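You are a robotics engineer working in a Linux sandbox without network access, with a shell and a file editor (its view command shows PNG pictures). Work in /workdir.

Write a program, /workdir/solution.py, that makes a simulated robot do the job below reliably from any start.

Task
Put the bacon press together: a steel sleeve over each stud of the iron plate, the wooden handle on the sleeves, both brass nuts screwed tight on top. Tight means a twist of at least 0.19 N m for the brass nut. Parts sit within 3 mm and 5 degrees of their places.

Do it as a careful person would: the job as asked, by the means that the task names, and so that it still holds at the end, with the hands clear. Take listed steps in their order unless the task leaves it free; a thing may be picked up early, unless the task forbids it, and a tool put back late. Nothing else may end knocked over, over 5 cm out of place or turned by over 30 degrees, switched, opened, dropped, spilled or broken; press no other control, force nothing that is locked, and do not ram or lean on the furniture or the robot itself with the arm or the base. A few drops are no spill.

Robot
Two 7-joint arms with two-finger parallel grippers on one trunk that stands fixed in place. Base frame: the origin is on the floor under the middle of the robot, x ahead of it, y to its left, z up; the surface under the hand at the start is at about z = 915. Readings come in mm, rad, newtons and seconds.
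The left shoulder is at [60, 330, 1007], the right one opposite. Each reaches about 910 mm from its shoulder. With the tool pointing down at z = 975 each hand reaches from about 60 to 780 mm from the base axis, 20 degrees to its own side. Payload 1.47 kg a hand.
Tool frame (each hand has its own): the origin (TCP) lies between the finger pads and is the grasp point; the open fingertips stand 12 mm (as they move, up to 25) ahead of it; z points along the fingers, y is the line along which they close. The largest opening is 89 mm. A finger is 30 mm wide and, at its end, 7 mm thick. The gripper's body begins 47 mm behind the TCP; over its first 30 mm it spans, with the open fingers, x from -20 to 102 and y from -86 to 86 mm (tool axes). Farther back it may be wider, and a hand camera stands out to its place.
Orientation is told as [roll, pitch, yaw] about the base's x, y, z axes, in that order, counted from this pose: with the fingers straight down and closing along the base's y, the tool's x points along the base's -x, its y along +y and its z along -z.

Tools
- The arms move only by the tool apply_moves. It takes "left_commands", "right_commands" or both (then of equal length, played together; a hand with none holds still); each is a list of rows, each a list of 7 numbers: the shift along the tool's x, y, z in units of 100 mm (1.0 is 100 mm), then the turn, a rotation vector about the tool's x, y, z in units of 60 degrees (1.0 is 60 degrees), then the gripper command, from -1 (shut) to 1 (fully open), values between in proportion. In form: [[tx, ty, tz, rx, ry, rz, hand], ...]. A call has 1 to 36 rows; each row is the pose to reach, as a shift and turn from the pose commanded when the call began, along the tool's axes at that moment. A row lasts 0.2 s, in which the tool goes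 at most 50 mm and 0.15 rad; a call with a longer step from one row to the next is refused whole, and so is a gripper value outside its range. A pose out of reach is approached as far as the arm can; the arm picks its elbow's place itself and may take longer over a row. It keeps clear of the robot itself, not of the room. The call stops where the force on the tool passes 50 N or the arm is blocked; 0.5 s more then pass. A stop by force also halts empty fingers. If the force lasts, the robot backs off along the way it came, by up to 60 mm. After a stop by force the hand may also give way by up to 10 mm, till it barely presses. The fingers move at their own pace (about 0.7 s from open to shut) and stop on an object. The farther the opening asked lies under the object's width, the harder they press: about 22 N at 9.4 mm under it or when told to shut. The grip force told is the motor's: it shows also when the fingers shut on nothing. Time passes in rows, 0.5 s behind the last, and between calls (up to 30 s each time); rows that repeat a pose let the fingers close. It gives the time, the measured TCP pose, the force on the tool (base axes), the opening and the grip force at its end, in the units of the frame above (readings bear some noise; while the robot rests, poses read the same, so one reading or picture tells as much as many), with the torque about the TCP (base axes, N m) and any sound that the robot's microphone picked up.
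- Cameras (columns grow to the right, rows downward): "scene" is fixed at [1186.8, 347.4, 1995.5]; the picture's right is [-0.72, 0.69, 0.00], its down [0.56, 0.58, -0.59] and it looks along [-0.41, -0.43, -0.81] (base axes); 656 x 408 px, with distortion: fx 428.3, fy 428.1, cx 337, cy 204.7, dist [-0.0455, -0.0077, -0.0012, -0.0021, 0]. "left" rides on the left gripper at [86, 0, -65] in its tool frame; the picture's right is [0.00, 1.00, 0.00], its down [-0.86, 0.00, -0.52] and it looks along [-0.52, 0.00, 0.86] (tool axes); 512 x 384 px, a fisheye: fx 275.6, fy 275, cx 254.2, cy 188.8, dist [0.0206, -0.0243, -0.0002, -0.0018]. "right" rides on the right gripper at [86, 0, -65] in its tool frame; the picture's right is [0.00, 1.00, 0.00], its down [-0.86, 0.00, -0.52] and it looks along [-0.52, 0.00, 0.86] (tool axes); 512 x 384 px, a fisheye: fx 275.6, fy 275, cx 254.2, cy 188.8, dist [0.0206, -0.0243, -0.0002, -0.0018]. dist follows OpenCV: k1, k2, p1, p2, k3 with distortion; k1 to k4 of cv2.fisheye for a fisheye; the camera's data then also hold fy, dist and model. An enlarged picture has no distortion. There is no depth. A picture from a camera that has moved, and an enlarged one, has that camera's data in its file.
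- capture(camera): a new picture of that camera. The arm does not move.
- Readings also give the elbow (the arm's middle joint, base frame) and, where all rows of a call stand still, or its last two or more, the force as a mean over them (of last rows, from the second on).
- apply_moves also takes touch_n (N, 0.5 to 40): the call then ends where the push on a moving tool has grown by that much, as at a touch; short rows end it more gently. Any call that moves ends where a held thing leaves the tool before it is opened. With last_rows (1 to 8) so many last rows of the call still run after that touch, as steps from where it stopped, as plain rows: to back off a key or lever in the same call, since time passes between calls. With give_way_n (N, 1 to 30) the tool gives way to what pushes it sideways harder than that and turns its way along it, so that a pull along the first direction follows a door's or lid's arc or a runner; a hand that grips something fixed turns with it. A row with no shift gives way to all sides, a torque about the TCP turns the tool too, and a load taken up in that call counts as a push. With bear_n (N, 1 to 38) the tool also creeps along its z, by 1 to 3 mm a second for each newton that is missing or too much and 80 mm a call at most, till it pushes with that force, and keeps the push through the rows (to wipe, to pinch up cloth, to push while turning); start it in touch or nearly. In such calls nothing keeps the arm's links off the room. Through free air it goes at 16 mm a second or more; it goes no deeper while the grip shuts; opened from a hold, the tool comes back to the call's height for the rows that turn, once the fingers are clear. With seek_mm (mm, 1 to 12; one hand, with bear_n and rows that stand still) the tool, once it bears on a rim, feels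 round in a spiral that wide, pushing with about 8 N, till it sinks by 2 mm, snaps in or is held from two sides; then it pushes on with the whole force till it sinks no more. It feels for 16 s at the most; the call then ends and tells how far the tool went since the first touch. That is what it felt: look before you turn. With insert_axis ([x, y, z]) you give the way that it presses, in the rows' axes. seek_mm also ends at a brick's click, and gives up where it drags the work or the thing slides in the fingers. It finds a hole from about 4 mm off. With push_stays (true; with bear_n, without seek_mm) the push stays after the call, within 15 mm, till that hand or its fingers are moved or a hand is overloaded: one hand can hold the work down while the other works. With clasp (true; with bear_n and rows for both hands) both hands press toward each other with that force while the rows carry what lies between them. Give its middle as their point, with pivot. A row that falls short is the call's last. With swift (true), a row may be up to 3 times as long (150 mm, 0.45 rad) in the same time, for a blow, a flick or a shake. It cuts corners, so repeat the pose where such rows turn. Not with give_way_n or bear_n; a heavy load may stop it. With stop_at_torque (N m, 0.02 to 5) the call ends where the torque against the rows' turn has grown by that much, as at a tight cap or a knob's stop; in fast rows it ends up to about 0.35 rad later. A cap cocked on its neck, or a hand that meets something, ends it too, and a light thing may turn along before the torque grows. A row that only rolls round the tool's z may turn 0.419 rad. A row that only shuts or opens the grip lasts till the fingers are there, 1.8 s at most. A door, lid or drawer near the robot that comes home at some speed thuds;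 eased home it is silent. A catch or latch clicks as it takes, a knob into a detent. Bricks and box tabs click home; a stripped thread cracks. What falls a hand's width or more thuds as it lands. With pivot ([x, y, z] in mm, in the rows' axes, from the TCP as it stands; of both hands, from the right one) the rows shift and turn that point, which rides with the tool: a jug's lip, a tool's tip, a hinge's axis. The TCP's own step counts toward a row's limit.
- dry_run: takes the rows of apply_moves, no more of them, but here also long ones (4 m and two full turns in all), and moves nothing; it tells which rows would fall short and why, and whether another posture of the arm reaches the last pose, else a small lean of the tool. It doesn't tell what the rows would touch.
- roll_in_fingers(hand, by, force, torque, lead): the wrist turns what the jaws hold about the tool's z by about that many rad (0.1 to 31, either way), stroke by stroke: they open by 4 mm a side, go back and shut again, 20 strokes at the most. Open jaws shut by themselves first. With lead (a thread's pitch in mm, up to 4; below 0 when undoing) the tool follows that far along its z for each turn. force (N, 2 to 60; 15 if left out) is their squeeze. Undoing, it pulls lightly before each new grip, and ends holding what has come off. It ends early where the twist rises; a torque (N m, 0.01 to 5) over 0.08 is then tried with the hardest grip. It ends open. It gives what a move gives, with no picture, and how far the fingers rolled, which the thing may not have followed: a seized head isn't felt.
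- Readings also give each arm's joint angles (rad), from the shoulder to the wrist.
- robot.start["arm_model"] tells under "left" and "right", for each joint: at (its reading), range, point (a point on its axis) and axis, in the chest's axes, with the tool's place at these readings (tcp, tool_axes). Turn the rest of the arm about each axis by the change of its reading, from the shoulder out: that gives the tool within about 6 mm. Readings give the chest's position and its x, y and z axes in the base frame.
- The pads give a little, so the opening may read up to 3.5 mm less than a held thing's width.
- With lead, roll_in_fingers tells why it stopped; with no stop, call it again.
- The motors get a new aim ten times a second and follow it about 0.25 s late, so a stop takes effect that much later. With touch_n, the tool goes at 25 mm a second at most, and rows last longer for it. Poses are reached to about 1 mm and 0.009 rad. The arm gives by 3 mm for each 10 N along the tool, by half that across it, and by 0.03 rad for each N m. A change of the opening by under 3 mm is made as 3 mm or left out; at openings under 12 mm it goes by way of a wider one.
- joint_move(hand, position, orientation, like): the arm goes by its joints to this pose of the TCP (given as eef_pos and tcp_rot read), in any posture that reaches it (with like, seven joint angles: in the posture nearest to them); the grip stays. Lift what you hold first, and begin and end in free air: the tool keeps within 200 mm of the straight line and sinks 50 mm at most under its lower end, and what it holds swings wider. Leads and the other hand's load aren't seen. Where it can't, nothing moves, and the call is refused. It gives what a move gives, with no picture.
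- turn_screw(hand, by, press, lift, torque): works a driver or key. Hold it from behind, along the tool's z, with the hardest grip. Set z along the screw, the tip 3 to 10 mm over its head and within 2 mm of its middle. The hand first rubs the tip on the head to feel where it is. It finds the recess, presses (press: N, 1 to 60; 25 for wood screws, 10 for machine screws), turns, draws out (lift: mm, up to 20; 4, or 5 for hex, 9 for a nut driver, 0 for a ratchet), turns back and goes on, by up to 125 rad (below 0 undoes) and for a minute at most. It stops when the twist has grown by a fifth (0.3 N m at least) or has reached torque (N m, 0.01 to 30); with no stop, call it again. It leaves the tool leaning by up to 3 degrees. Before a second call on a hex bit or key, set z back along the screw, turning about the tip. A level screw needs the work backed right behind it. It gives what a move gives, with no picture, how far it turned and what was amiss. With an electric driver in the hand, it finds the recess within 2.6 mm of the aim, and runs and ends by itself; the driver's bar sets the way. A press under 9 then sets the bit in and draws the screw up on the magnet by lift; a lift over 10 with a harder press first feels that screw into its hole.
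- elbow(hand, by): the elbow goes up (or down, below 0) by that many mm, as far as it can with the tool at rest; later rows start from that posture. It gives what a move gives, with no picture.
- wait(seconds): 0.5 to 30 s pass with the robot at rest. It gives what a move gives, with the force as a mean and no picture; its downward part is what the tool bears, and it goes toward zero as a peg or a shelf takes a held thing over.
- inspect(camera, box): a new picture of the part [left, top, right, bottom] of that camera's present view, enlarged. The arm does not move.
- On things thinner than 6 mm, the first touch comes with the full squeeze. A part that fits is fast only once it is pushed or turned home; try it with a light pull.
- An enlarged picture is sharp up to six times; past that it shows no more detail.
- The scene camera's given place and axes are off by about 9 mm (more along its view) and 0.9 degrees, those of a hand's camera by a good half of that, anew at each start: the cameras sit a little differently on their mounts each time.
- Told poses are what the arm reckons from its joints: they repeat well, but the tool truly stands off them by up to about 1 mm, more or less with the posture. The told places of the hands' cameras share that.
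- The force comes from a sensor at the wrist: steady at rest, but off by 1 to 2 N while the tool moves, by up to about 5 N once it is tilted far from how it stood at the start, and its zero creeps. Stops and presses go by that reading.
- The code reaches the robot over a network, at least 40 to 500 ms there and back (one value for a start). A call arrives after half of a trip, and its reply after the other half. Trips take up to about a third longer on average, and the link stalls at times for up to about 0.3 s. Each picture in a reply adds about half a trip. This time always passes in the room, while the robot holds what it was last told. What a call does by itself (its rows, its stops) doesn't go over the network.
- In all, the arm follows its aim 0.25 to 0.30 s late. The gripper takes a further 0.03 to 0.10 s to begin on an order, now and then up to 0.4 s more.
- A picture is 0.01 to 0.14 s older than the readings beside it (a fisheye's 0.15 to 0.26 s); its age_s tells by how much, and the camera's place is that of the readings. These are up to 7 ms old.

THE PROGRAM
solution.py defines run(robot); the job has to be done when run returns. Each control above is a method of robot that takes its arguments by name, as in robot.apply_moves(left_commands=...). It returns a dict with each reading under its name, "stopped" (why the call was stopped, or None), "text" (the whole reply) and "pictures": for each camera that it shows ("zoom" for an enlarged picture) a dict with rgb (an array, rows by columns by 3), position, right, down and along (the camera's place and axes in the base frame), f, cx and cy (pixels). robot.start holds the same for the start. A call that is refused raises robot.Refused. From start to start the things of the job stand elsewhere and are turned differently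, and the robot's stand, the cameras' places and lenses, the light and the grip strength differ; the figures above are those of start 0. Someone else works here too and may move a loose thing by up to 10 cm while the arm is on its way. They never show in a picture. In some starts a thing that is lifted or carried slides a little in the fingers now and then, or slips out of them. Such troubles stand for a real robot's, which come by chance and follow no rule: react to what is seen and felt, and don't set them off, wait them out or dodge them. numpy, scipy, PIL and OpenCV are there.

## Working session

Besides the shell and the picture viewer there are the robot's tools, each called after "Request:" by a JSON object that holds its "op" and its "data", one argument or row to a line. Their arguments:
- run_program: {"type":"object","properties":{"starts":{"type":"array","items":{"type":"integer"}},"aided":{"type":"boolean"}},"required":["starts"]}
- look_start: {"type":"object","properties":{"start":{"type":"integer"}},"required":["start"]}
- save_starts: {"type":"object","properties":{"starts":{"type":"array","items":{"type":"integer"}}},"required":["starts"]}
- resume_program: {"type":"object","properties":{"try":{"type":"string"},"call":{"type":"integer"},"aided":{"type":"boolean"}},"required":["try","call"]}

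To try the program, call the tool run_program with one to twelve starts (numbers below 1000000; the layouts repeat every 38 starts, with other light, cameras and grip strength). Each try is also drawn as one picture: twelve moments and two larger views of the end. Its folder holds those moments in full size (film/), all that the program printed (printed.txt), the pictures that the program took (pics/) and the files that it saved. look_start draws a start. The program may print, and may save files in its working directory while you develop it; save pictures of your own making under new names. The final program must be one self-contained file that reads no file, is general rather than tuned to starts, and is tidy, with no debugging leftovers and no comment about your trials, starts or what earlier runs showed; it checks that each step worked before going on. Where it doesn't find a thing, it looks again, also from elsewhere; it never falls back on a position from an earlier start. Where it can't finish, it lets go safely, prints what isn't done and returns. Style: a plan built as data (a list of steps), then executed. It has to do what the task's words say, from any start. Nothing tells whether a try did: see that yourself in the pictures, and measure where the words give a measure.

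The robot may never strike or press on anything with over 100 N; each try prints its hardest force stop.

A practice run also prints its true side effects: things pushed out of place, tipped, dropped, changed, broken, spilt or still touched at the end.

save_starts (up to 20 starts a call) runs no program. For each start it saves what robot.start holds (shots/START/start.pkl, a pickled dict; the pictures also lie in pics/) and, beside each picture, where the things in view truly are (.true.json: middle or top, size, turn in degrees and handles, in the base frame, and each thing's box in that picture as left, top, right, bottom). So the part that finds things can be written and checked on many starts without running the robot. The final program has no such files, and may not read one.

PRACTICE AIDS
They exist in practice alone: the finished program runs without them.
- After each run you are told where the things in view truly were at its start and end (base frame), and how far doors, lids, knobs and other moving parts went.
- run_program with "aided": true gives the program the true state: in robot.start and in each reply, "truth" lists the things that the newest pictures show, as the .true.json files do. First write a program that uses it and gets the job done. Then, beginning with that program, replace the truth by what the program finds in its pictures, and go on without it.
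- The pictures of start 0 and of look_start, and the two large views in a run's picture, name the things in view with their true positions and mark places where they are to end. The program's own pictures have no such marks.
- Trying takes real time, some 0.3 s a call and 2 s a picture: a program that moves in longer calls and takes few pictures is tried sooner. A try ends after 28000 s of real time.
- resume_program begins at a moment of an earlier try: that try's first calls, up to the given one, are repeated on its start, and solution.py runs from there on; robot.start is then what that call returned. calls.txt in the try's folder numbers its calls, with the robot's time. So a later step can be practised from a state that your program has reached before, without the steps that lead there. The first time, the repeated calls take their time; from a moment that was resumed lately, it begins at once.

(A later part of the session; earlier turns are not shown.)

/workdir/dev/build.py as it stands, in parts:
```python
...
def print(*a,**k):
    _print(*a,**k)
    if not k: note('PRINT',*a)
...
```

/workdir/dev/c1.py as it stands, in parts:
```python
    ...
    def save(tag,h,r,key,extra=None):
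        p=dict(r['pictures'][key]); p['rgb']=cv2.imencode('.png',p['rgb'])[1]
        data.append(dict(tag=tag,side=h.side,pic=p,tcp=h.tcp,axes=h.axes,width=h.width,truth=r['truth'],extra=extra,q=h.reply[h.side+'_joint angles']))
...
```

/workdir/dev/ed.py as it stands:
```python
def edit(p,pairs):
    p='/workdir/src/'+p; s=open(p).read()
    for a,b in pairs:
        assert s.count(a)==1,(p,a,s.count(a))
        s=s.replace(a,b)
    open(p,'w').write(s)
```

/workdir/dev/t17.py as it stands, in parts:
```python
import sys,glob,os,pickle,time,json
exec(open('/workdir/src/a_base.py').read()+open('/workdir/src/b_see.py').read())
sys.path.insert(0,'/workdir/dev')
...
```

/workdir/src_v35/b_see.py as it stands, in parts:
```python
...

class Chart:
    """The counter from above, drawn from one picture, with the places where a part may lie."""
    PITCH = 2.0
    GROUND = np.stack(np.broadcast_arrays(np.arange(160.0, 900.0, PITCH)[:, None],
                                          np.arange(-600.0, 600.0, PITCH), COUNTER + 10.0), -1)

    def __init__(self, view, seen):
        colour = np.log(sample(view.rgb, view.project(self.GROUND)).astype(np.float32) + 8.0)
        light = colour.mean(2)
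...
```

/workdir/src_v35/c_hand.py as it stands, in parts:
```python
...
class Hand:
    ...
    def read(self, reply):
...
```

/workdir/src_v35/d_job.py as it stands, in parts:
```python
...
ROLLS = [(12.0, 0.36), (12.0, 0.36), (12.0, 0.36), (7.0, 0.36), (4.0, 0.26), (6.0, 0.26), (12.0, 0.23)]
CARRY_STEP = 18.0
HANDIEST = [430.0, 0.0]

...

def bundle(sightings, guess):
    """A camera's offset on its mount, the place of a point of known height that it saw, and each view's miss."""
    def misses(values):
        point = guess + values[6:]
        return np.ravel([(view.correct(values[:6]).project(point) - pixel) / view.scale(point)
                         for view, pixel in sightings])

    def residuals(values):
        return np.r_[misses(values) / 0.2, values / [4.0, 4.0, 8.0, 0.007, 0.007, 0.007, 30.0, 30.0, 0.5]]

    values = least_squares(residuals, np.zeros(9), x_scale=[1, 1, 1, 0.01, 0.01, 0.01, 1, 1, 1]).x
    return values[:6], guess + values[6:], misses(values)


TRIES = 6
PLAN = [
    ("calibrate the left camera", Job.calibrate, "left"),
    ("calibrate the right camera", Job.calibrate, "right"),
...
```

```bash
cd /workdir; cat > dev/twist.py <<'E'
import sys,re,numpy as np
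def twist(run,start,end):
    """start/end: [(x,y,yaw)] of the nuts"""
    L=open(f'/workdir/runs/{run}/log.txt').read().splitlines(); out=[]
    idx=[i for i,l in enumerate(L) if ' choose nut' in l]+[len(L)]
    for a,b in zip(idx,idx[1:]):
        l=L[a]; g=[[float(x) for x in s.split()] for s in re.findall(r'\[(.*?)\]',l)]
        if not any(' confirm' in m for m in L[a:b]): out.append('-'); continue
        s=min(start,key=lambda p:np.hypot(p[0]-g[0][0],p[1]-g[0][1])); e=min(end,key=lambda p:np.hypot(p[0]-g[3][0],p[1]-g[3][1]))
        moved=np.hypot(s[0]-g[0][0],s[1]-g[0][1])>8
        out.append(f"{(s[2]+g[5][2]-g[1][2]-e[2]+180)%360-180:.0f}"+('(moved)' if moved else ''))
    print(run,out)
E
python - <<'E'
import sys; sys.path.insert(0,'/workdir/dev')
from twist import twist
D={76:([(422,1,-161),(557,-210,96)],[(548,46,-178),(571,-41,85)]),
77:([(494,-146,24),(469,-36,-115)],[(629,-11,-3),(640,-100,-154)]),
83:([(378,103,-71),(359,-186,-100)],[(562,-9,-91),(523,-90,-130)]),
89:([(568,101,-169),(627,-201,-57)],[(527,1,151),(529,-89,-67)]),
90:([(652,109,-55),(615,-209,-172)],[(613,-18,-93),(596,-107,168)]),
94:([(552,-209,-160),(618,-237,-3)],[(604,-56,-179),(632,30,-10)]),
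95:([(539,-283,-171),(444,-382,177)],[(536,-195,-172),(546,-105,-174)]),
97:([(548,-185,-175),(362,107,45)],[(563,-28,-93),(548,61,27)]),
99:([(466,-151,-11),(605,-216,68)],[(611,52,-18),(613,-38,55)]),
100:([(687,-236,-45),(532,-216,107)],[(652,-58,-31),(638,-147,88)]),
102:([(394,7,137),(630,-224,-101)],[(506,-49,96),(507,-139,-118)]),
103:([(528,-129,-48),(397,-238,123)],[(445,-22,-61),(450,68,149)])}
for k,(a,b) in D.items(): twist(f'035_start{k}',a,b)
E
```

```text
035_start76 ['27', '26']
035_start77 ['-', '26', '-', '-', '-', '-125(moved)']
035_start83 ['30', '-', '14(moved)']
035_start89 ['26', '26']
035_start90 ['29', '27']
035_start94 ['30', '23']
035_start95 ['25', '25']
035_start97 ['-', '27', '-', '-', '-', '-', '-', '-', '-', '-72(moved)']
035_start99 ['30', '29']
035_start100 ['-', '26(moved)', '28']
035_start102 ['27', '28']
035_start103 ['30', '-', '15(moved)']
```

```bash
cd /workdir; for s in 83 103; do grep -n roll_in runs/035_start$s/calls.txt | head -1; done; printf 'def run(robot):\n    robot.wait(seconds=0.5)\n' > solution.py
```

```text
212:212 435.0 s roll_in_fingers
213:213 496.2 s roll_in_fingers
```

Request:
{"op": "resume_program", "data": {
  "try": "035_start83",
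  "call": 208
}}

```text
start 83: the program ran to its end; ended at 391 s after 1 calls; force stops 0; side effects: none; picture: runs/036_start83/film.png
truly, at the start (base frame, mm): cast iron press plate middle [542.0, -48.0, 954.0], turned -116.0 degrees; steel sleeve middle [379.0, -127.0, 933.0], turned -98.0 degrees; steel sleeve middle [516.0, 242.0, 933.0], turned 15.0 degrees; wooden press handle middle [533.0, 137.0, 924.0], turned -81.0 degrees; brass nut middle [378.0, 103.0, 922.0], turned -71.0 degrees; brass nut middle [359.0, -186.0, 922.0], turned -100.0 degrees
truly, at the end (base frame, mm): cast iron press plate middle [542.0, -48.0, 954.0], turned -115.0 degrees; steel sleeve middle [524.0, -89.0, 944.0], turned -103.0 degrees; steel sleeve middle [562.0, -7.0, 944.0], turned -5.0 degrees; wooden press handle middle [543.0, -47.0, 971.0], turned -115.0 degrees; brass nut middle [562.0, -7.0, 993.0], turned -62.0 degrees; brass nut middle [523.0, -89.0, 993.0], turned -99.0 degrees; serving platter middle [780.0, 90.0, 929.0], turned -90.0 degrees
```

Request:
{"op": "resume_program", "data": {
  "try": "035_start103",
  "call": 209
}}

```text
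start 103: the program ran to its end; ended at 451 s after 1 calls; force stops 0; side effects: none; picture: runs/037_start103/film.png
truly, at the start (base frame, mm): cast iron press plate middle [446.0, 23.0, 954.0], turned -93.0 degrees; steel sleeve middle [555.0, 77.0, 933.0], turned -86.0 degrees; steel sleeve middle [573.0, 249.0, 933.0], turned 75.0 degrees; wooden press handle middle [386.0, 229.0, 924.0], turned -113.0 degrees; brass nut middle [528.0, -129.0, 922.0], turned -48.0 degrees; brass nut middle [397.0, -238.0, 922.0], turned 123.0 degrees; serving platter middle [730.0, 140.0, 929.0], turned -90.0 degrees
truly, at the end (base frame, mm): cast iron press plate middle [445.0, 22.0, 954.0], turned -94.0 degrees; steel sleeve middle [448.0, 67.0, 944.0], turned -94.0 degrees; steel sleeve middle [443.0, -23.0, 944.0], turned 40.0 degrees; wooden press handle middle [445.0, 23.0, 971.0], turned -94.0 degrees; brass nut middle [443.0, -22.0, 993.0], turned -31.0 degrees; brass nut middle [448.0, 67.0, 993.0], turned 176.0 degrees; serving platter middle [730.0, 140.0, 929.0], turned -90.0 degrees
```

```bash
cd /workdir; python - <<'E'
import sys,re; sys.path.insert(0,'dev')
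from ed import edit
d=open('src/d_job.py').read()
i=d.index('def bundle('); j=d.index('TRIES = 6')
bundle=d[i:j]
d=d[:i]+d[j+len('TRIES = 6\n'):]
d=d.replace('CARRY_STEP = 18.0\n','TRIES = 6\nCARRY_STEP = 18.0\n')
open('src/d_job.py','w').write(d)
b=open('src/b_see.py').read()
b=b.replace('class Chart:',bundle+'class Chart:')
open('src/b_see.py','w').write(b)
E
python dev/build.py final; wc -l solution.py; awk 'length>120{print FILENAME": "FNR": "length}' solution.py; grep -n 'note(\|#D\|truth\|open(' solution.py; python - <<'E'
import ast,collections
src=open('/workdir/solution.py').read(); t=ast.parse(src)
use=collections.Counter()
for n in ast.walk(t):
    if isinstance(n,ast.Name) and isinstance(n.ctx,ast.Load): use[n.id]+=1
    if isinstance(n,ast.Attribute) and isinstance(n.ctx,ast.Load): use[n.attr]+=1
for n in ast.walk(t):
    if isinstance(n,(ast.FunctionDef,ast.ClassDef)) and not use[n.name] and not n.name.startswith('__'): print('unused def',n.name)
    if isinstance(n,ast.Name) and isinstance(n.ctx,ast.Store) and not use[n.id] and n.id!='_': print('unused name',n.id,n.lineno)
    if isinstance(n,ast.Attribute) and isinstance(n.ctx,ast.Store) and not use[n.attr]: print('unused attr',n.attr,n.lineno)
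    if isinstance(n,ast.alias) and not use[(n.asname or n.name)]: print('unused import',n.name)
for f in ast.walk(t):
    if isinstance(f,ast.FunctionDef):
        loads={n.id for n in ast.walk(f) if isinstance(n,ast.Name) and isinstance(n.ctx,ast.Load)}
        for n in ast.walk(f):
            if isinstance(n,ast.Name) and isinstance(n.ctx,ast.Store) and n.id not in loads and n.id!='_': print('local unused',f.name,n.id)
        for a in f.args.args:
            if a.arg not in loads and a.arg not in('self','cls'): print('arg unused',f.name,a.arg)
E
sed -n '/^# The job/,$p' solution.py | sed -n '60,420p'
```

```text
1300 solution.py
unused def run
local unused choose cost
                return view.slid_to(part, floor + part.depth)
        return part

    def standing(self, apart_from=None):
        """Points that fill everything known to stand above the plate's top."""
        clouds = [thing.cloud() for kind in PARTS for thing in self.known(kind) if thing is not apart_from]
        studs = [np.linspace(seat.at(COUNTER).centre, seat.at(STUD_TIP).centre, 16) for seat in self.seats(SLEEVE)]
        return np.vstack(clouds + studs + [np.zeros((1, 3))])

    def obstacles(self, part):
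        return np.vstack([self.standing(part)] + ([] if self.over_plate(part.foot) else [self.plate.cloud()]))

    def spots(self, kind):
        """Costs and places for setting a part down: on bare counter, well in from its edge and easy to reach."""
        free = Chart.shrunk(self.bare, kind.length / 2 + 26.0)[::15, ::15]
        places, inland = Chart.GROUND[::15, ::15][free], Chart.margin(self.counter)[::15, ::15][free]
        costs = apart(places.T, HANDIEST) / 100.0 + np.maximum(180.0 - inland, 0.0) / 18.0
        return sorted(zip(costs, places), key=lambda spot: spot[0])[:20]


class Job:
    def __init__(self, robot):
        self.robot = robot
        self.hands = {side: Hand(robot, side) for side in ("left", "right")}
        self.scene, self.stale = Scene(), True
        self.stations, self.refuge, self.failed_grips = list(STATIONS), None, []

    def use(self, hand):
        for other in self.hands.values():
            if other is not hand:
                other.park()
        hand.get_ready()
        return hand

    # Looking round

    def survey(self):
        """Look from one station after another until all is found, and from both sides if a part has fallen."""
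        scene = Scene(self.scene.filled)
        for index, station in enumerate(self.stations):
            self.scan(scene, *station)
            complete = scene.plate and not any(scene.missing(kind) for kind in PARTS)
            if complete and (index or all(part.upright for part in scene.loose)):
                break
        if not scene.plate:
            raise Mishap("the plate is nowhere to be seen")
        self.scene, self.stale = scene, False

    def scan(self, scene, side, tcp, heading):
        hand = self.use(self.hands[side])
        hand.go(np.array(tcp), tool_axes(heading), opening=0.0)
        view = hand.capture()
        chart = Chart(view, hand.sees(Chart.GROUND))
        scene.counter |= chart.counter
        scene.bare |= chart.bare
        scene.plate = scene.plate or self.find_plate(view, chart)
        for kind in PARTS:
            if scene.missing(kind) and self.refuge and self.refuge.kind is kind:
                self.check_seats(scene, hand, kind)
            if scene.missing(kind) and (scene.plate or not scene.filled):
                self.find_parts(scene, hand, view, chart, kind)

    def find_plate(self, view, chart):
        """The plate, with its ends named as before."""
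        way = self.scene.plate.axes[:, 0] if self.scene.plate else np.array([0.0, 1.0, 0.0])
        for guess in chart.patches(PLATE):
            plate = view.fit(guess.at(COUNTER + PLATE.height / 2), level(guess, 16.0, 6.0), 2.0)
            if plate.score > 1.4:
                return plate if plate.axes[:, 0] @ way > 0.0 else replace(plate, axes=yawed(180.0) @ plate.axes)
        return None

    def check_seats(self, scene, hand, kind):
        """See whether a part that got away has landed at a seat; only a slanting view tells its height."""
        for seat in scene.free_seats(kind):
            if hand.sees(seat.cloud()).all() and elevation(hand.camera()[0] - seat.centre) < 70.0:
                view = hand.look(seat, 15.0)
                found = view.fit(seat, level(seat, 6.0, 3.0) + [view.nearer(seat, 6.0)], 0.6 if kind.round else 1.2)
                if found.score > SURE and found.support > 0.2:
                    scene.fill(found)

    def find_parts(self, scene, hand, view, chart, kind):
        """Look closely at the places where a picture hints most at a part that is not yet known."""
        if kind is SLEEVE:
            guesses = [view.recognise(speck, [scene.floor(speck.centre)], 18.0, 1.5) for speck in chart.specks()]
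            guesses = [replace(guess, axes=np.eye(3)) for guess in sorted(guesses, key=lambda guess: -guess.support)
                       if guess.score > 0.55 and guess.support > 0.0 and chart.on_counter(guess)]
        else:
            guesses = chart.patches(kind)
        floors, looked = [COUNTER - 18.0, kind.seat - kind.height / 2 + 10.0], []
        for guess in guesses:
            explained = [thing.cloud() for thing in scene.known(kind) + scene.known(NUT)] + looked
            if scene.missing(kind) and len(looked) < 5 and not any(view.hides(e, guess.centre) for e in explained):
                looked.append(guess.centre[None])
                close = hand.look(guess, 25.0)
                found = close.recognise(guess, floors, 15.0, 0.9 if kind.round else 1.8)
                if found.credible and not scene.fill(found):
                    part = scene.rested(close, found)
                    floating = part is found and not (part.upright or part.plumb)
                    fresh = all(apart(part.centre, other.centre) > 17.0 for other in scene.known(kind))
                    if fresh and not floating and chart.on_counter(part):
                        scene.loose.append(part)

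    def calibrate(self, side):
        """Find how the camera sits on a hand from views of one round part."""
        hand, scene = self.hands[side], Scene()
        for station in (station for station in STATIONS if station[0] == side):
            self.scan(scene, *station)
            marks = [thing for thing in scene.loose if thing.kind.round and thing.upright]
            if marks:
                break
        else:
            raise Mishap(f"the {side} camera sees no round part")
        mark = min(marks, key=lambda thing: abs(apart(thing.centre, hand.shoulder) - 430.0))
        face = UP * mark.kind.height / 2
        mark, top = mark.at(COUNTER + face[2]), COUNTER + mark.kind.height
        sightings, stands, misses = [], [], []
        for heading, lean, offset in CALIBRATION_VIEWS:
            axes = tool_axes(hand.azimuth(mark.centre) + hand.sign * heading, lean)
            hand.go(hand.drawn_in(mark.centre + face - axes @ offset, axes), axes)
            span, reading = 20.0 if len(sightings) < 2 else 10.0, hand.tcp - hand.bias
            view = hand.look(mark, span + 4.0)
            stands.append((hand.axes, view.lens["position"] - reading))
            found = view.fit(mark, level(mark, span) + [view.nearer(mark, span)], 0.7)
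            if found.score > SURE:
                sightings.append((view, view.project(found.centre + face)))
                hand.fix, point, misses = bundle(sightings, np.r_[mark.centre[:2], top])
                mark = replace(mark, centre=point - face)
        hand.align(stands)
        if len(sightings) < 6 or np.std(misses) > 0.6:
            hand.fix = np.zeros(6)
            raise Mishap(f"the {side} camera's views do not agree")

    # Fetching and fitting a part

    def fit(self, kind, number):
        """See to it that so many parts of a kind are on the studs."""
        for _ in range(7):
            if self.stale:
                self.survey()
            if self.scene.mounted(kind) >= number:
                return
            self.stale = True
            hand, part, planned, target = self.choose(kind)
            self.scene.loose.remove(part)
            part = self.hover(hand, part, planned)
            grip = min(grips_on(part), key=planned.unlike, default=None)
            if not grip or grip.unlike(planned) > 0.25:
                self.scene.loose.append(part)
                self.stale = False
                continue
            self.refuge = replace(part, axes=grip.axes @ grip.held.axes)
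            self.pick(hand, self.refuge, grip)
            if target.centre[2] == kind.seat:
                self.mount(hand, target)
                self.stale = False
            else:
                self.set_down(hand, target)
        raise Mishap(f"the {kind.name} is not on the studs")

    def choose(self, kind):
        """The easiest way to bring a part to a seat, or else to a spot from where that can be done."""
        ways = [way for part in self.scene.loose if part.kind is kind
                for hand in self.hands.values() for way in self.ways(hand, part)]
        if not ways:
            raise Mishap(f"no {kind.name} is in sight and within reach")
        cost, *way = min(ways, key=lambda way: way[0])
        return way

    def ways(self, hand, part):
        """Each grip and target that a hand can manage with a part, after its cost."""
        obstacles, spots, routes = self.scene.obstacles(part), self.scene.spots(part.kind), {}
        for grip in grips_on(part):
            lifted = grip.tcp + carried(part).centre - part.centre
            poses = [(tcp, grip.axes) for tcp in (grip.tcp, hand.backed_off(grip.tcp, grip.axes), lifted)]
            cost = hand.strain(poses) + grip.cost
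            if cost == np.inf:
                continue
            cost += crowding(grip.tcp, grip.axes, grip.opening, obstacles) + 8.0 * hand.screened(part, grip, obstacles)
            cost += 6.0 * sum(apart(grip.tcp, other.tcp) < 20.0 and abs(grip.axes[:, 1] @ other.axes[:, 1]) > 0.85
                              for other in self.failed_grips)
            if grip.manner not in routes:
                routes[grip.manner] = sorted(self.routes(hand, part, grip, spots), key=lambda route: route[0])[:24]
            for extra, target in routes[grip.manner]:
                swing = hand.wrist_at(*pose_for(grip.held, target)) - hand.wrist_at(grip.tcp, grip.axes)
                extra += abs(swing) / 150.0 + apart(part.centre, target.centre) / 400.0
                yield cost + extra, hand, part, grip, target

    def routes(self, hand, part, grip, spots):
        """Costs and targets for a part in a grip: free seats if it can go there, and else spots on the counter."""
        def reachable(place, step):
            for yaw in np.arange(0.0, 360.0, step):
                target = replace(place, axes=yawed(yaw) @ place.axes)
                strain = hand.strain([pose_for(grip.held, thing) for thing in (target, carried(target))])
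                if strain < np.inf:
                    yield strain, target

        seats = self.scene.free_seats(part.kind) if grip.for_studs else []
        laid = replace(part, axes=grip.stance)
        obstacles = np.vstack([self.scene.standing(part), self.scene.plate.cloud()])
        return [route for seat in seats for route in reachable(seat, 20.0 if part.kind.round else 180.0)] or [
            (10.0 + cost + strain + crowding(*pose_for(grip.held, target), grip.opening, obstacles), target)
            for cost, place in spots
            for strain, target in reachable(replace(laid, centre=place).at(COUNTER + laid.depth), 30.0)]

    def failed(self, grip, reason):
        """The mishap of a grip that came to nothing; the next try looks from elsewhere and grips otherwise."""
        self.failed_grips.append(grip)
        self.stations.append(self.stations.pop(0))
        return Mishap(reason)

    def hover(self, hand, part, grip):
        """The part as it shows from close by, just before it is gripped."""
        self.use(hand).go(hand.backed_off(grip.tcp, grip.axes), grip.axes, opening=grip.opening)
        view, floor = hand.look(part, 16.0), part.foot[2]
        seen = view.recognise(part, [floor - 10.0, floor + 10.0], 12.0, 0.7 if part.kind.round else 1.4)
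        confirmed = seen.score > SURE and seen.support > 0.2 and apart(seen.centre, part.centre) < 5.0
        if not (confirmed or seen.credible):
            raise self.failed(grip, f"the {part.kind.name} is no longer where it was")
        return self.scene.rested(view, seen)

    def pick(self, hand, part, grip):
        """Feel the way down to a part, take it and lift it."""
        kind = part.kind
        hand.go(hand.drawn_in(hand.backed_off(grip.tcp, grip.axes), grip.axes), grip.axes)
        if hand.move(grip.tcp, grip.axes, step=2.5, touch_n=4.0) and np.linalg.norm(hand.tcp - grip.tcp) > 3.0:
            raise self.failed(grip, f"the fingers met something on their way to the {kind.name}")
        hand.set_opening(0.0)
        if abs(hand.width + 1.0 + SPARE - grip.opening) > 3.0:
            raise self.failed(grip, f"the fingers did not close on the {kind.name}")
        hand.take(self.gauge(hand, part) if grip.for_studs else part)
        hand.go(hand.tcp + carried(part).centre - part.centre, hand.axes, step=CARRY_STEP)

    def gauge(self, hand, part):
        """The part as it stands in the shut fingers; the size in which a round one shows trues the camera's height."""
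        view = hand.look(part, 8.0)
        seen = view.fit(part, level(part, 4.0, 2.0), 0.4)
        if seen.score < SURE:
            return part
        if part.kind.round:
            seen = view.fit(seen, level(seen, 0.5) + [view.nearer(seen, 1.5)], 0.3)
            hand.fix[:3] += (part.centre - seen.centre)[2] * view.axes[2]
        return seen.at(part.centre[2])

    def check_hold(self, hand):
        """Measure again how the part lies in the fingers: it may have slid down, or have been shoved askew."""
        view = hand.look(hand.load(), 12.0)
        part, across = hand.load(), hand.axes[:, 1]
        sliding = [shift(UP, 12.0), shift(across, 0.0)]
        seen = view.fit(part, sliding, 0.4)
        if seen.score < 0.75 * part.score:
            shoved = view.fit(part, sliding + [view.nearer(part, 10.0), spin(part, across, 25.0)], 0.7)
            seen = shoved if shoved.score > seen.score + 0.3 else seen
        if seen.score < FAINT:
            raise Mishap(f"the {part.kind.name} cannot be made out in the fingers")
        hand.take(seen)

    def mount(self, hand, seat):
        """Put the held part over the stud or studs, lower it to its seat and see that it stays there."""
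        kind = seat.kind
        for _ in range(3):
            seat = self.aim(hand, seat)
            if self.lower(hand, seat):
                break
            hand.raise_load()
        else:
            raise Mishap(f"the {kind.name} does not go down on the stud")
        seat = replace(seat, centre=hand.load().at(kind.seat).centre)
        hand.release()
        seen = hand.look(seat, 10.0).fit(seat, level(seat, 3.0, 2.0), 0.5 if kind.round else 1.0)
        if seen.score < FAINT or not self.scene.fill(seen):
            raise Mishap(f"the {kind.name} is not to be seen at its seat")

    def aim(self, hand, seat):
        """The seat as this hand's camera finds it from close by, beside the part that it holds."""
        kind = seat.kind
        tcp, axes = pose_for(hand.held, carried(seat))
        across = axes[:, 1]
        back = unit(np.cross(across, UP))
        asides = [tcp + 22.0 * back] if kind.round else [tcp + 42.0 * back + s * 40.0 * across for s in (1, -1)]
        aside = max(asides, key=lambda place: hand.slack(place, axes))
        hand.go(hand.drawn_in(aside, axes), axes, step=CARRY_STEP)
        tips = []
        for offset in [0.0] if kind.round else [STUD_OFFSET, -STUD_OFFSET]:
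            guess = Thing(STUD, seat.centre + offset * seat.axes[:, 0], np.eye(3)).at(STUD_TIP)
            stud = hand.look(guess, 10.0).fit(guess, level(guess, 11.0), 0.45)
            if stud.score < SURE:
                raise Mishap("the stud is not where it was")
            tips.append(stud.centre)
        self.check_hold(hand)
        axes = seat.axes if kind.round else yawed(bearing(tips[0] - tips[1]))
        return Thing(kind, np.mean(tips, axis=0), axes).at(kind.seat)

    def lower(self, hand, seat):
        """Thread the held part on by feel; tells whether it came to rest on its seat."""
        kind = seat.kind
        home, axes = pose_for(hand.held, seat)
        rim = home + UP * (STUD_TIP - kind.seat + kind.height / 2)
        hand.settle(rim + UP * 4.0, axes)
        if hand.move(rim - UP * 4.5, axes, step=0.8, touch_n=4.0) and hand.tcp[2] > rim[2] - 3.0:
            down = [float(value) for value in -hand.axes[2]]
            hand.rows([np.zeros(6)] * 3, bear_n=6.0, seek_mm=2.5, insert_axis=down)
            if hand.tcp[2] > rim[2] - 3.0:
                return False
        for above, step, push in ((5.0, 4.0, 9.0), (-3.0, 0.8, 5.0)):
            if hand.tcp[2] > home[2] + above + 0.5:
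                hand.move(np.r_[hand.tcp[:2], home[2] + above], step=step, touch_n=push)
        return hand.tcp[2] < home[2] + 2.5

    def set_down(self, hand, target):
        """Stand the held part on what is beneath a target."""
        hand.go(*pose_for(hand.held, carried(target)), step=CARRY_STEP)
        tcp, axes = pose_for(hand.held, target)
        if not hand.move(tcp + UP * 14.0, axes, step=5.0, touch_n=5.0):
            hand.move(tcp - UP * 6.0, axes, step=1.0, touch_n=3.5)
        hand.release()

    # Screwing a nut tight

    def tighten(self, index):
        """Run a nut down until the wrist feels the twist, and see that it then sits on the handle."""
        if self.stale:
            self.survey()
        self.stale = True
        seat = self.scene.seats(NUT)[index]
        hand = self.use(min(self.hands.values(), key=lambda hand: apart(hand.shoulder, seat.centre)))
        heading = hand.azimuth(seat.centre) + 180.0
        nut = self.view_nut(hand, seat, heading)
        tcp, axes = hand.rolling_pose(nut, heading)
        hand.go(hand.drawn_in(hand.backed_off(tcp, axes), axes), axes, step=15.0)
        if hand.move(tcp, axes, step=3.0, touch_n=4.0):
            raise Mishap("the fingers met something on their way to the nut")
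        for angle, twist in ROLLS:
            if hand.roll(nut, angle, twist):
                break
            nut = self.measure_nut(hand, nut, 6.0)
        else:
            raise Mishap("the nut does not come tight")
        hand.set_opening(NUT.width + SPARE)
        hand.withdraw()
        if self.view_nut(hand, nut, heading).centre[2] - NUT.height / 2 > HANDLE_TOP + 3.0:
            raise Mishap("the nut is stuck above the handle")
        self.stale = False

    def view_nut(self, hand, guess, heading):
        """Measure a nut on its stud from nearly straight above."""
        axes = tool_axes(heading)
        hand.go(hand.drawn_in(guess.at(NUT.seat).centre - axes @ [60.0, 0.0, 56.0], axes), axes,
                opening=NUT.width + SPARE)
        return self.measure_nut(hand, guess, 13.0)

    def measure_nut(self, hand, guess, span):
        view = hand.look(guess, span + 4.0)
        nut = view.fit(guess, level(guess, span) + [view.nearer(guess, 0.7 * span)], 0.6)
        if nut.score < SURE:
            raise Mishap("no nut is to be seen on the stud")
        return nut

    # Ending

    def let_go(self):
        """Set down what a hand still holds and draw the hands back."""
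```

```bash
cd /workdir; python - <<'E'
import sys,re; sys.path.insert(0,'dev')
from ed import edit
edit('d_job.py',[
("""        cost, *way = min(ways, key=lambda way: way[0])
""","""        cost, *way = min(ways, key=lambda way: way[0])  #D
"""),
("""        return way

    def ways(""","""        return min(ways, key=lambda way: way[0])[1:]

    def ways("""),
])
E
python dev/build.py final; python -m py_compile solution.py && grep -n '#' solution.py; tail -50 solution.py; cp solution.py /workdir/dev/final_v38.py; cp -r src src_v38
```

```text
32:# Geometry
71:# Outlines: rows of a point and a tangent, about a thing's middle, for an eye at a given place
155:# Things
240:# Seeing
493:# Moving
703:# Choosing grips
830:# The job
923:    # Looking round
1021:    # Fetching and fitting a part
1204:    # Screwing a nut tight
1245:    # Ending
        for hand in self.hands.values():
            if hand.held:
                hand.raise_load()
                self.set_down(hand, self.refuge)
            if np.linalg.norm(hand.tcp - hand.home) > 10.0:
                hand.set_opening(max(hand.width, HANDLE.width + SPARE))
                hand.park()

    def clear(self):
        for hand in self.hands.values():
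            hand.park()

    def attempt(self, title, action, *arguments):
        """Try a step, and try it again after each mishap; tells whether it is done."""
        for _ in range(TRIES):
            try:
                action(self, *arguments)
                return True
            except (Mishap, self.robot.Refused) as trouble:
                print(f"{title}: {trouble}")
            try:
                self.let_go()
            except (Mishap, self.robot.Refused) as trouble:
                print(f"letting go: {trouble}")
        return False


PLAN = [
    ("calibrate the left camera", Job.calibrate, "left"),
    ("calibrate the right camera", Job.calibrate, "right"),
    ("find the plate and the parts", Job.survey),
    ("put a sleeve over the first stud", Job.fit, SLEEVE, 1),
    ("put a sleeve over the second stud", Job.fit, SLEEVE, 2),
    ("put the handle on the sleeves", Job.fit, HANDLE, 1),
    ("put the first nut on", Job.fit, NUT, 1),
    ("put the second nut on", Job.fit, NUT, 2),
    ("screw the first nut tight", Job.tighten, 0),
    ("screw the second nut tight", Job.tighten, 1),
]


def run(robot):
    job, undone = Job(robot), list(PLAN)
    while undone and job.attempt(*undone[0]):
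        undone.pop(0)
    job.attempt("take the hands clear", Job.clear)
    if undone:
        print("Not done: " + "; ".join(step[0] for step in undone))
    else:
        print("The press is assembled and both nuts are tight.")
```

Request:
{"op": "run_program", "data": {
  "starts": [28,29,30,31,32,33,34,35,36,37]
}}

```text
start 28: the program ran to its end; ended at 886 s after 257 calls; force stops 0; side effects: none; picture: runs/038_start28/film.png
truly, at the start (base frame, mm): cast iron press plate middle [527.0, 37.0, 954.0], turned -92.0 degrees; steel sleeve middle [664.0, -110.0, 933.0], turned -45.0 degrees; steel sleeve middle [514.0, 191.0, 933.0], turned 58.0 degrees; wooden press handle middle [382.0, 193.0, 924.0], turned -94.0 degrees; brass nut middle [626.0, 26.0, 922.0], turned 93.0 degrees; brass nut middle [575.0, -114.0, 922.0], turned 23.0 degrees
truly, at the end (base frame, mm): cast iron press plate middle [528.0, 38.0, 954.0], turned -92.0 degrees; steel sleeve middle [527.0, -7.0, 944.0], turned -37.0 degrees; steel sleeve middle [530.0, 82.0, 944.0], turned 47.0 degrees; wooden press handle middle [528.0, 38.0, 971.0], turned -92.0 degrees; brass nut middle [529.0, 83.0, 987.0], turned 72.0 degrees; brass nut middle [526.0, -7.0, 987.0], turned 7.0 degrees
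The press is assembled and both nuts are tight.

start 29: the program ran to its end; ended at 842 s after 263 calls; force stops 0; side effects: none; picture: runs/038_start29/film.png
truly, at the start (base frame, mm): cast iron press plate middle [606.0, -26.0, 954.0], turned -97.0 degrees; steel sleeve middle [492.0, 181.0, 933.0], turned 152.0 degrees; steel sleeve middle [672.0, 163.0, 933.0], turned 106.0 degrees; wooden press handle middle [405.0, 92.0, 924.0], turned -94.0 degrees; brass nut middle [495.0, -102.0, 922.0], turned 152.0 degrees; brass nut middle [416.0, -80.0, 922.0], turned -156.0 degrees
truly, at the end (base frame, mm): cast iron press plate middle [606.0, -26.0, 954.0], turned -98.0 degrees; steel sleeve middle [600.0, -71.0, 944.0], turned 133.0 degrees; steel sleeve middle [612.0, 19.0, 944.0], turned 99.0 degrees; wooden press handle middle [607.0, -26.0, 971.0], turned -98.0 degrees; brass nut middle [600.0, -71.0, 987.0], turned 118.0 degrees; brass nut middle [612.0, 19.0, 987.0], turned -162.0 degrees
The press is assembled and both nuts are tight.

start 30: the program ran to its end; ended at 978 s after 323 calls; force stops 0; side effects: none; picture: runs/038_start30/film.png
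truly, at the start (base frame, mm): cast iron press plate middle [557.0, 12.0, 954.0], turned -71.0 degrees; steel sleeve middle [409.0, 124.0, 933.0], turned 113.0 degrees; steel sleeve middle [591.0, 268.0, 933.0], turned 166.0 degrees; wooden press handle middle [531.0, 235.0, 924.0], turned -74.0 degrees; brass nut middle [427.0, 1.0, 922.0], turned -22.0 degrees; brass nut middle [681.0, -80.0, 922.0], turned 136.0 degrees
truly, at the end (base frame, mm): cast iron press plate middle [556.0, 13.0, 954.0], turned -71.0 degrees; steel sleeve middle [542.0, 55.0, 944.0], turned 113.0 degrees; steel sleeve middle [571.0, -30.0, 944.0], turned 135.0 degrees; wooden press handle middle [556.0, 12.0, 971.0], turned -71.0 degrees; brass nut middle [541.0, 55.0, 987.0], turned -39.0 degrees; brass nut middle [571.0, -30.0, 987.0], turned 178.0 degrees
put the second nut on: the nut slipped out of the right hand
The press is assembled and both nuts are tight.

start 31: the program ran to its end; ended at 860 s after 264 calls; force stops 0; side effects: none; picture: runs/038_start31/film.png
truly, at the start (base frame, mm): cast iron press plate middle [514.0, -65.0, 954.0], turned -88.0 degrees; steel sleeve middle [627.0, 31.0, 933.0], turned 115.0 degrees; steel sleeve middle [447.0, 94.0, 933.0], turned -170.0 degrees; wooden press handle middle [549.0, 148.0, 924.0], turned -45.0 degrees; brass nut middle [696.0, -209.0, 922.0], turned -146.0 degrees; brass nut middle [394.0, -269.0, 922.0], turned -153.0 degrees
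truly, at the end (base frame, mm): cast iron press plate middle [513.0, -65.0, 954.0], turned -88.0 degrees; steel sleeve middle [514.0, -110.0, 944.0], turned 112.0 degrees; steel sleeve middle [512.0, -20.0, 944.0], turned -171.0 degrees; wooden press handle middle [513.0, -66.0, 971.0], turned -88.0 degrees; brass nut middle [512.0, -20.0, 987.0], turned -148.0 degrees; brass nut middle [514.0, -110.0, 987.0], turned -161.0 degrees
The press is assembled and both nuts are tight.

start 32: the program ran to its end; ended at 1361 s after 439 calls; force stops 0; side effects: none; picture: runs/038_start32/film.png
truly, at the start (base frame, mm): cast iron press plate middle [667.0, 44.0, 954.0], turned -90.0 degrees; steel sleeve middle [626.0, 230.0, 933.0], turned -151.0 degrees; steel sleeve middle [668.0, 158.0, 933.0], turned 65.0 degrees; wooden press handle middle [712.0, 252.0, 924.0], turned -47.0 degrees; brass nut middle [580.0, -82.0, 922.0], turned 74.0 degrees; brass nut middle [567.0, -19.0, 922.0], turned 108.0 degrees
truly, at the end (base frame, mm): cast iron press plate middle [666.0, 44.0, 954.0], turned -91.0 degrees; steel sleeve middle [667.0, 88.0, 944.0], turned -166.0 degrees; steel sleeve middle [666.0, -1.0, 944.0], turned 87.0 degrees; wooden press handle middle [667.0, 44.0, 971.0], turned -91.0 degrees; brass nut middle [666.0, -1.0, 987.0], turned 7.0 degrees; brass nut middle [667.0, 89.0, 987.0], turned 90.0 degrees
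put the second nut on: the nut slipped out of the right hand
The press is assembled and both nuts are tight.

start 33: the program ran to its end; ended at 972 s after 265 calls; force stops 0; side effects: none; picture: runs/038_start33/film.png
truly, at the start (base frame, mm): cast iron press plate middle [651.0, -104.0, 954.0], turned -94.0 degrees; steel sleeve middle [671.0, 121.0, 933.0], turned -165.0 degrees; steel sleeve middle [497.0, -110.0, 933.0], turned -101.0 degrees; wooden press handle middle [612.0, 101.0, 924.0], turned -79.0 degrees; brass nut middle [526.0, -202.0, 922.0], turned -38.0 degrees; brass nut middle [620.0, -260.0, 922.0], turned -34.0 degrees
truly, at the end (base frame, mm): cast iron press plate middle [650.0, -104.0, 954.0], turned -95.0 degrees; steel sleeve middle [654.0, -60.0, 944.0], turned -175.0 degrees; steel sleeve middle [646.0, -149.0, 944.0], turned -109.0 degrees; wooden press handle middle [650.0, -105.0, 971.0], turned -95.0 degrees; brass nut middle [654.0, -60.0, 987.0], turned -57.0 degrees; brass nut middle [646.0, -149.0, 987.0], turned -54.0 degrees
The press is assembled and both nuts are tight.

start 34: the program ran to its end; ended at 859 s after 292 calls; force stops 0; side effects: none; picture: runs/038_start34/film.png
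truly, at the start (base frame, mm): cast iron press plate middle [528.0, -40.0, 954.0], turned -89.0 degrees; steel sleeve middle [459.0, 74.0, 933.0], turned -3.0 degrees; steel sleeve middle [621.0, -4.0, 933.0], turned 8.0 degrees; wooden press handle middle [577.0, 170.0, 924.0], turned -118.0 degrees; brass nut middle [556.0, -266.0, 922.0], turned -78.0 degrees; brass nut middle [379.0, 36.0, 922.0], turned 70.0 degrees
truly, at the end (base frame, mm): cast iron press plate middle [528.0, -40.0, 954.0], turned -90.0 degrees; steel sleeve middle [528.0, 5.0, 944.0], turned -2.0 degrees; steel sleeve middle [528.0, -85.0, 944.0], turned 3.0 degrees; wooden press handle middle [529.0, -40.0, 971.0], turned -90.0 degrees; brass nut middle [528.0, -85.0, 987.0], turned -84.0 degrees; brass nut middle [528.0, 5.0, 987.0], turned 48.0 degrees
truly, parts that move: cutlery drawer slides from 0 (shut) to 480 (open) mm: 0 at the start, 0 to 0 on the way, 0 at the end
put the first nut on: the fingers did not close on the nut
The press is assembled and both nuts are tight.

start 35: the program ran to its end; ended at 1111 s after 385 calls; force stops 0; side effects: none; picture: runs/038_start35/film.png
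truly, at the start (base frame, mm): cast iron press plate middle [608.0, -29.0, 954.0], turned -103.0 degrees; steel sleeve middle [562.0, 94.0, 933.0], turned 113.0 degrees; steel sleeve middle [659.0, 95.0, 933.0], turned -102.0 degrees; wooden press handle middle [574.0, 203.0, 924.0], turned -117.0 degrees; brass nut middle [503.0, 80.0, 922.0], turned 177.0 degrees; brass nut middle [722.0, -160.0, 922.0], turned -90.0 degrees
truly, at the end (base frame, mm): cast iron press plate middle [607.0, -32.0, 954.0], turned -103.0 degrees; steel sleeve middle [618.0, 12.0, 944.0], turned 109.0 degrees; steel sleeve middle [597.0, -75.0, 944.0], turned -15.0 degrees; wooden press handle middle [607.0, -31.0, 971.0], turned -104.0 degrees; brass nut middle [597.0, -75.0, 987.0], turned 130.0 degrees; brass nut middle [617.0, 12.0, 987.0], turned -100.0 degrees
put a sleeve over the first stud: the sleeve slipped out of the left hand
put a sleeve over the second stud: the sleeve slipped out of the right hand
The press is assembled and both nuts are tight.

start 36: the program ran to its end; ended at 859 s after 263 calls; force stops 0; side effects: none; picture: runs/038_start36/film.png
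truly, at the start (base frame, mm): cast iron press plate middle [496.0, 6.0, 954.0], turned -78.0 degrees; steel sleeve middle [659.0, -75.0, 933.0], turned 56.0 degrees; steel sleeve middle [599.0, 309.0, 933.0], turned 176.0 degrees; wooden press handle middle [492.0, 201.0, 924.0], turned -97.0 degrees; brass nut middle [541.0, -125.0, 922.0], turned 176.0 degrees; brass nut middle [378.0, 123.0, 922.0], turned 105.0 degrees
truly, at the end (base frame, mm): cast iron press plate middle [496.0, 5.0, 954.0], turned -78.0 degrees; steel sleeve middle [506.0, -39.0, 944.0], turned 67.0 degrees; steel sleeve middle [487.0, 50.0, 944.0], turned 141.0 degrees; wooden press handle middle [496.0, 5.0, 971.0], turned -78.0 degrees; brass nut middle [506.0, -39.0, 987.0], turned 159.0 degrees; brass nut middle [487.0, 49.0, 987.0], turned 64.0 degrees
truly, parts that move: cutlery drawer slides from 0 (shut) to 480 (open) mm: 0 at the start, 0 to 0 on the way, 0 at the end
The press is assembled and both nuts are tight.

start 37: the program ran to its end; ended at 909 s after 252 calls; force stops 0; side effects: none; picture: runs/038_start37/film.png
truly, at the start (base frame, mm): cast iron press plate middle [606.0, -127.0, 954.0], turned -97.0 degrees; steel sleeve middle [445.0, -40.0, 933.0], turned -38.0 degrees; steel sleeve middle [578.0, 154.0, 933.0], turned 48.0 degrees; wooden press handle middle [581.0, 57.0, 924.0], turned -73.0 degrees; brass nut middle [441.0, -138.0, 922.0], turned -84.0 degrees; brass nut middle [503.0, -353.0, 922.0], turned 85.0 degrees
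truly, at the end (base frame, mm): cast iron press plate middle [604.0, -126.0, 954.0], turned -98.0 degrees; steel sleeve middle [611.0, -81.0, 944.0], turned -51.0 degrees; steel sleeve middle [598.0, -170.0, 944.0], turned 17.0 degrees; wooden press handle middle [604.0, -127.0, 971.0], turned -99.0 degrees; brass nut middle [598.0, -170.0, 987.0], turned -119.0 degrees; brass nut middle [611.0, -81.0, 987.0], turned 89.0 degrees
The press is assembled and both nuts are tight.
```

```bash
cd /workdir; ls runs/038_start28/film; python - <<'E'
from PIL import Image
ims=[Image.open(f'/workdir/runs/038_start{s}/film.png').crop((0,600,640,1000)) for s in range(28,38)]
W=Image.new('RGB',(640*3,400*4))
for i,m in enumerate(ims): W.paste(m,(640*(i%3),400*(i//3)))
W.save('/tmp/a.png')
E
for s in 28 29 30 31 32 33 34 35 36 37; do echo $s $(grep -n roll_in runs/038_start$s/calls.txt | cut -d' ' -f1 | cut -d: -f1 | tr '\n' ' '); done
```

```text
00_0s.png
01_35s.png
02_60s.png
03_99s.png
04_127s.png
05_162s.png
06_212s.png
07_271s.png
08_340s.png
09_476s.png
10_705s.png
11_886s.png
28 207 212 215 218 235 238 242 247 250
29 209 212 215 219 236 241 247 251 256
30 274 277 280 286 289 304 307 310 316
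31 199 202 208 211 215 221 234 237 240 244 250 254 257
32 380 383 386 391 397 415 418 423 427 432
33 207 210 213 219 224 240 246 249 255 258
34 232 238 243 249 255 270 276 279 285
35 332 335 341 344 362 365 369 372 378
36 211 214 217 222 225 243 246 250 256
37 200 203 206 212 216 220 233 236 239 242 245
```

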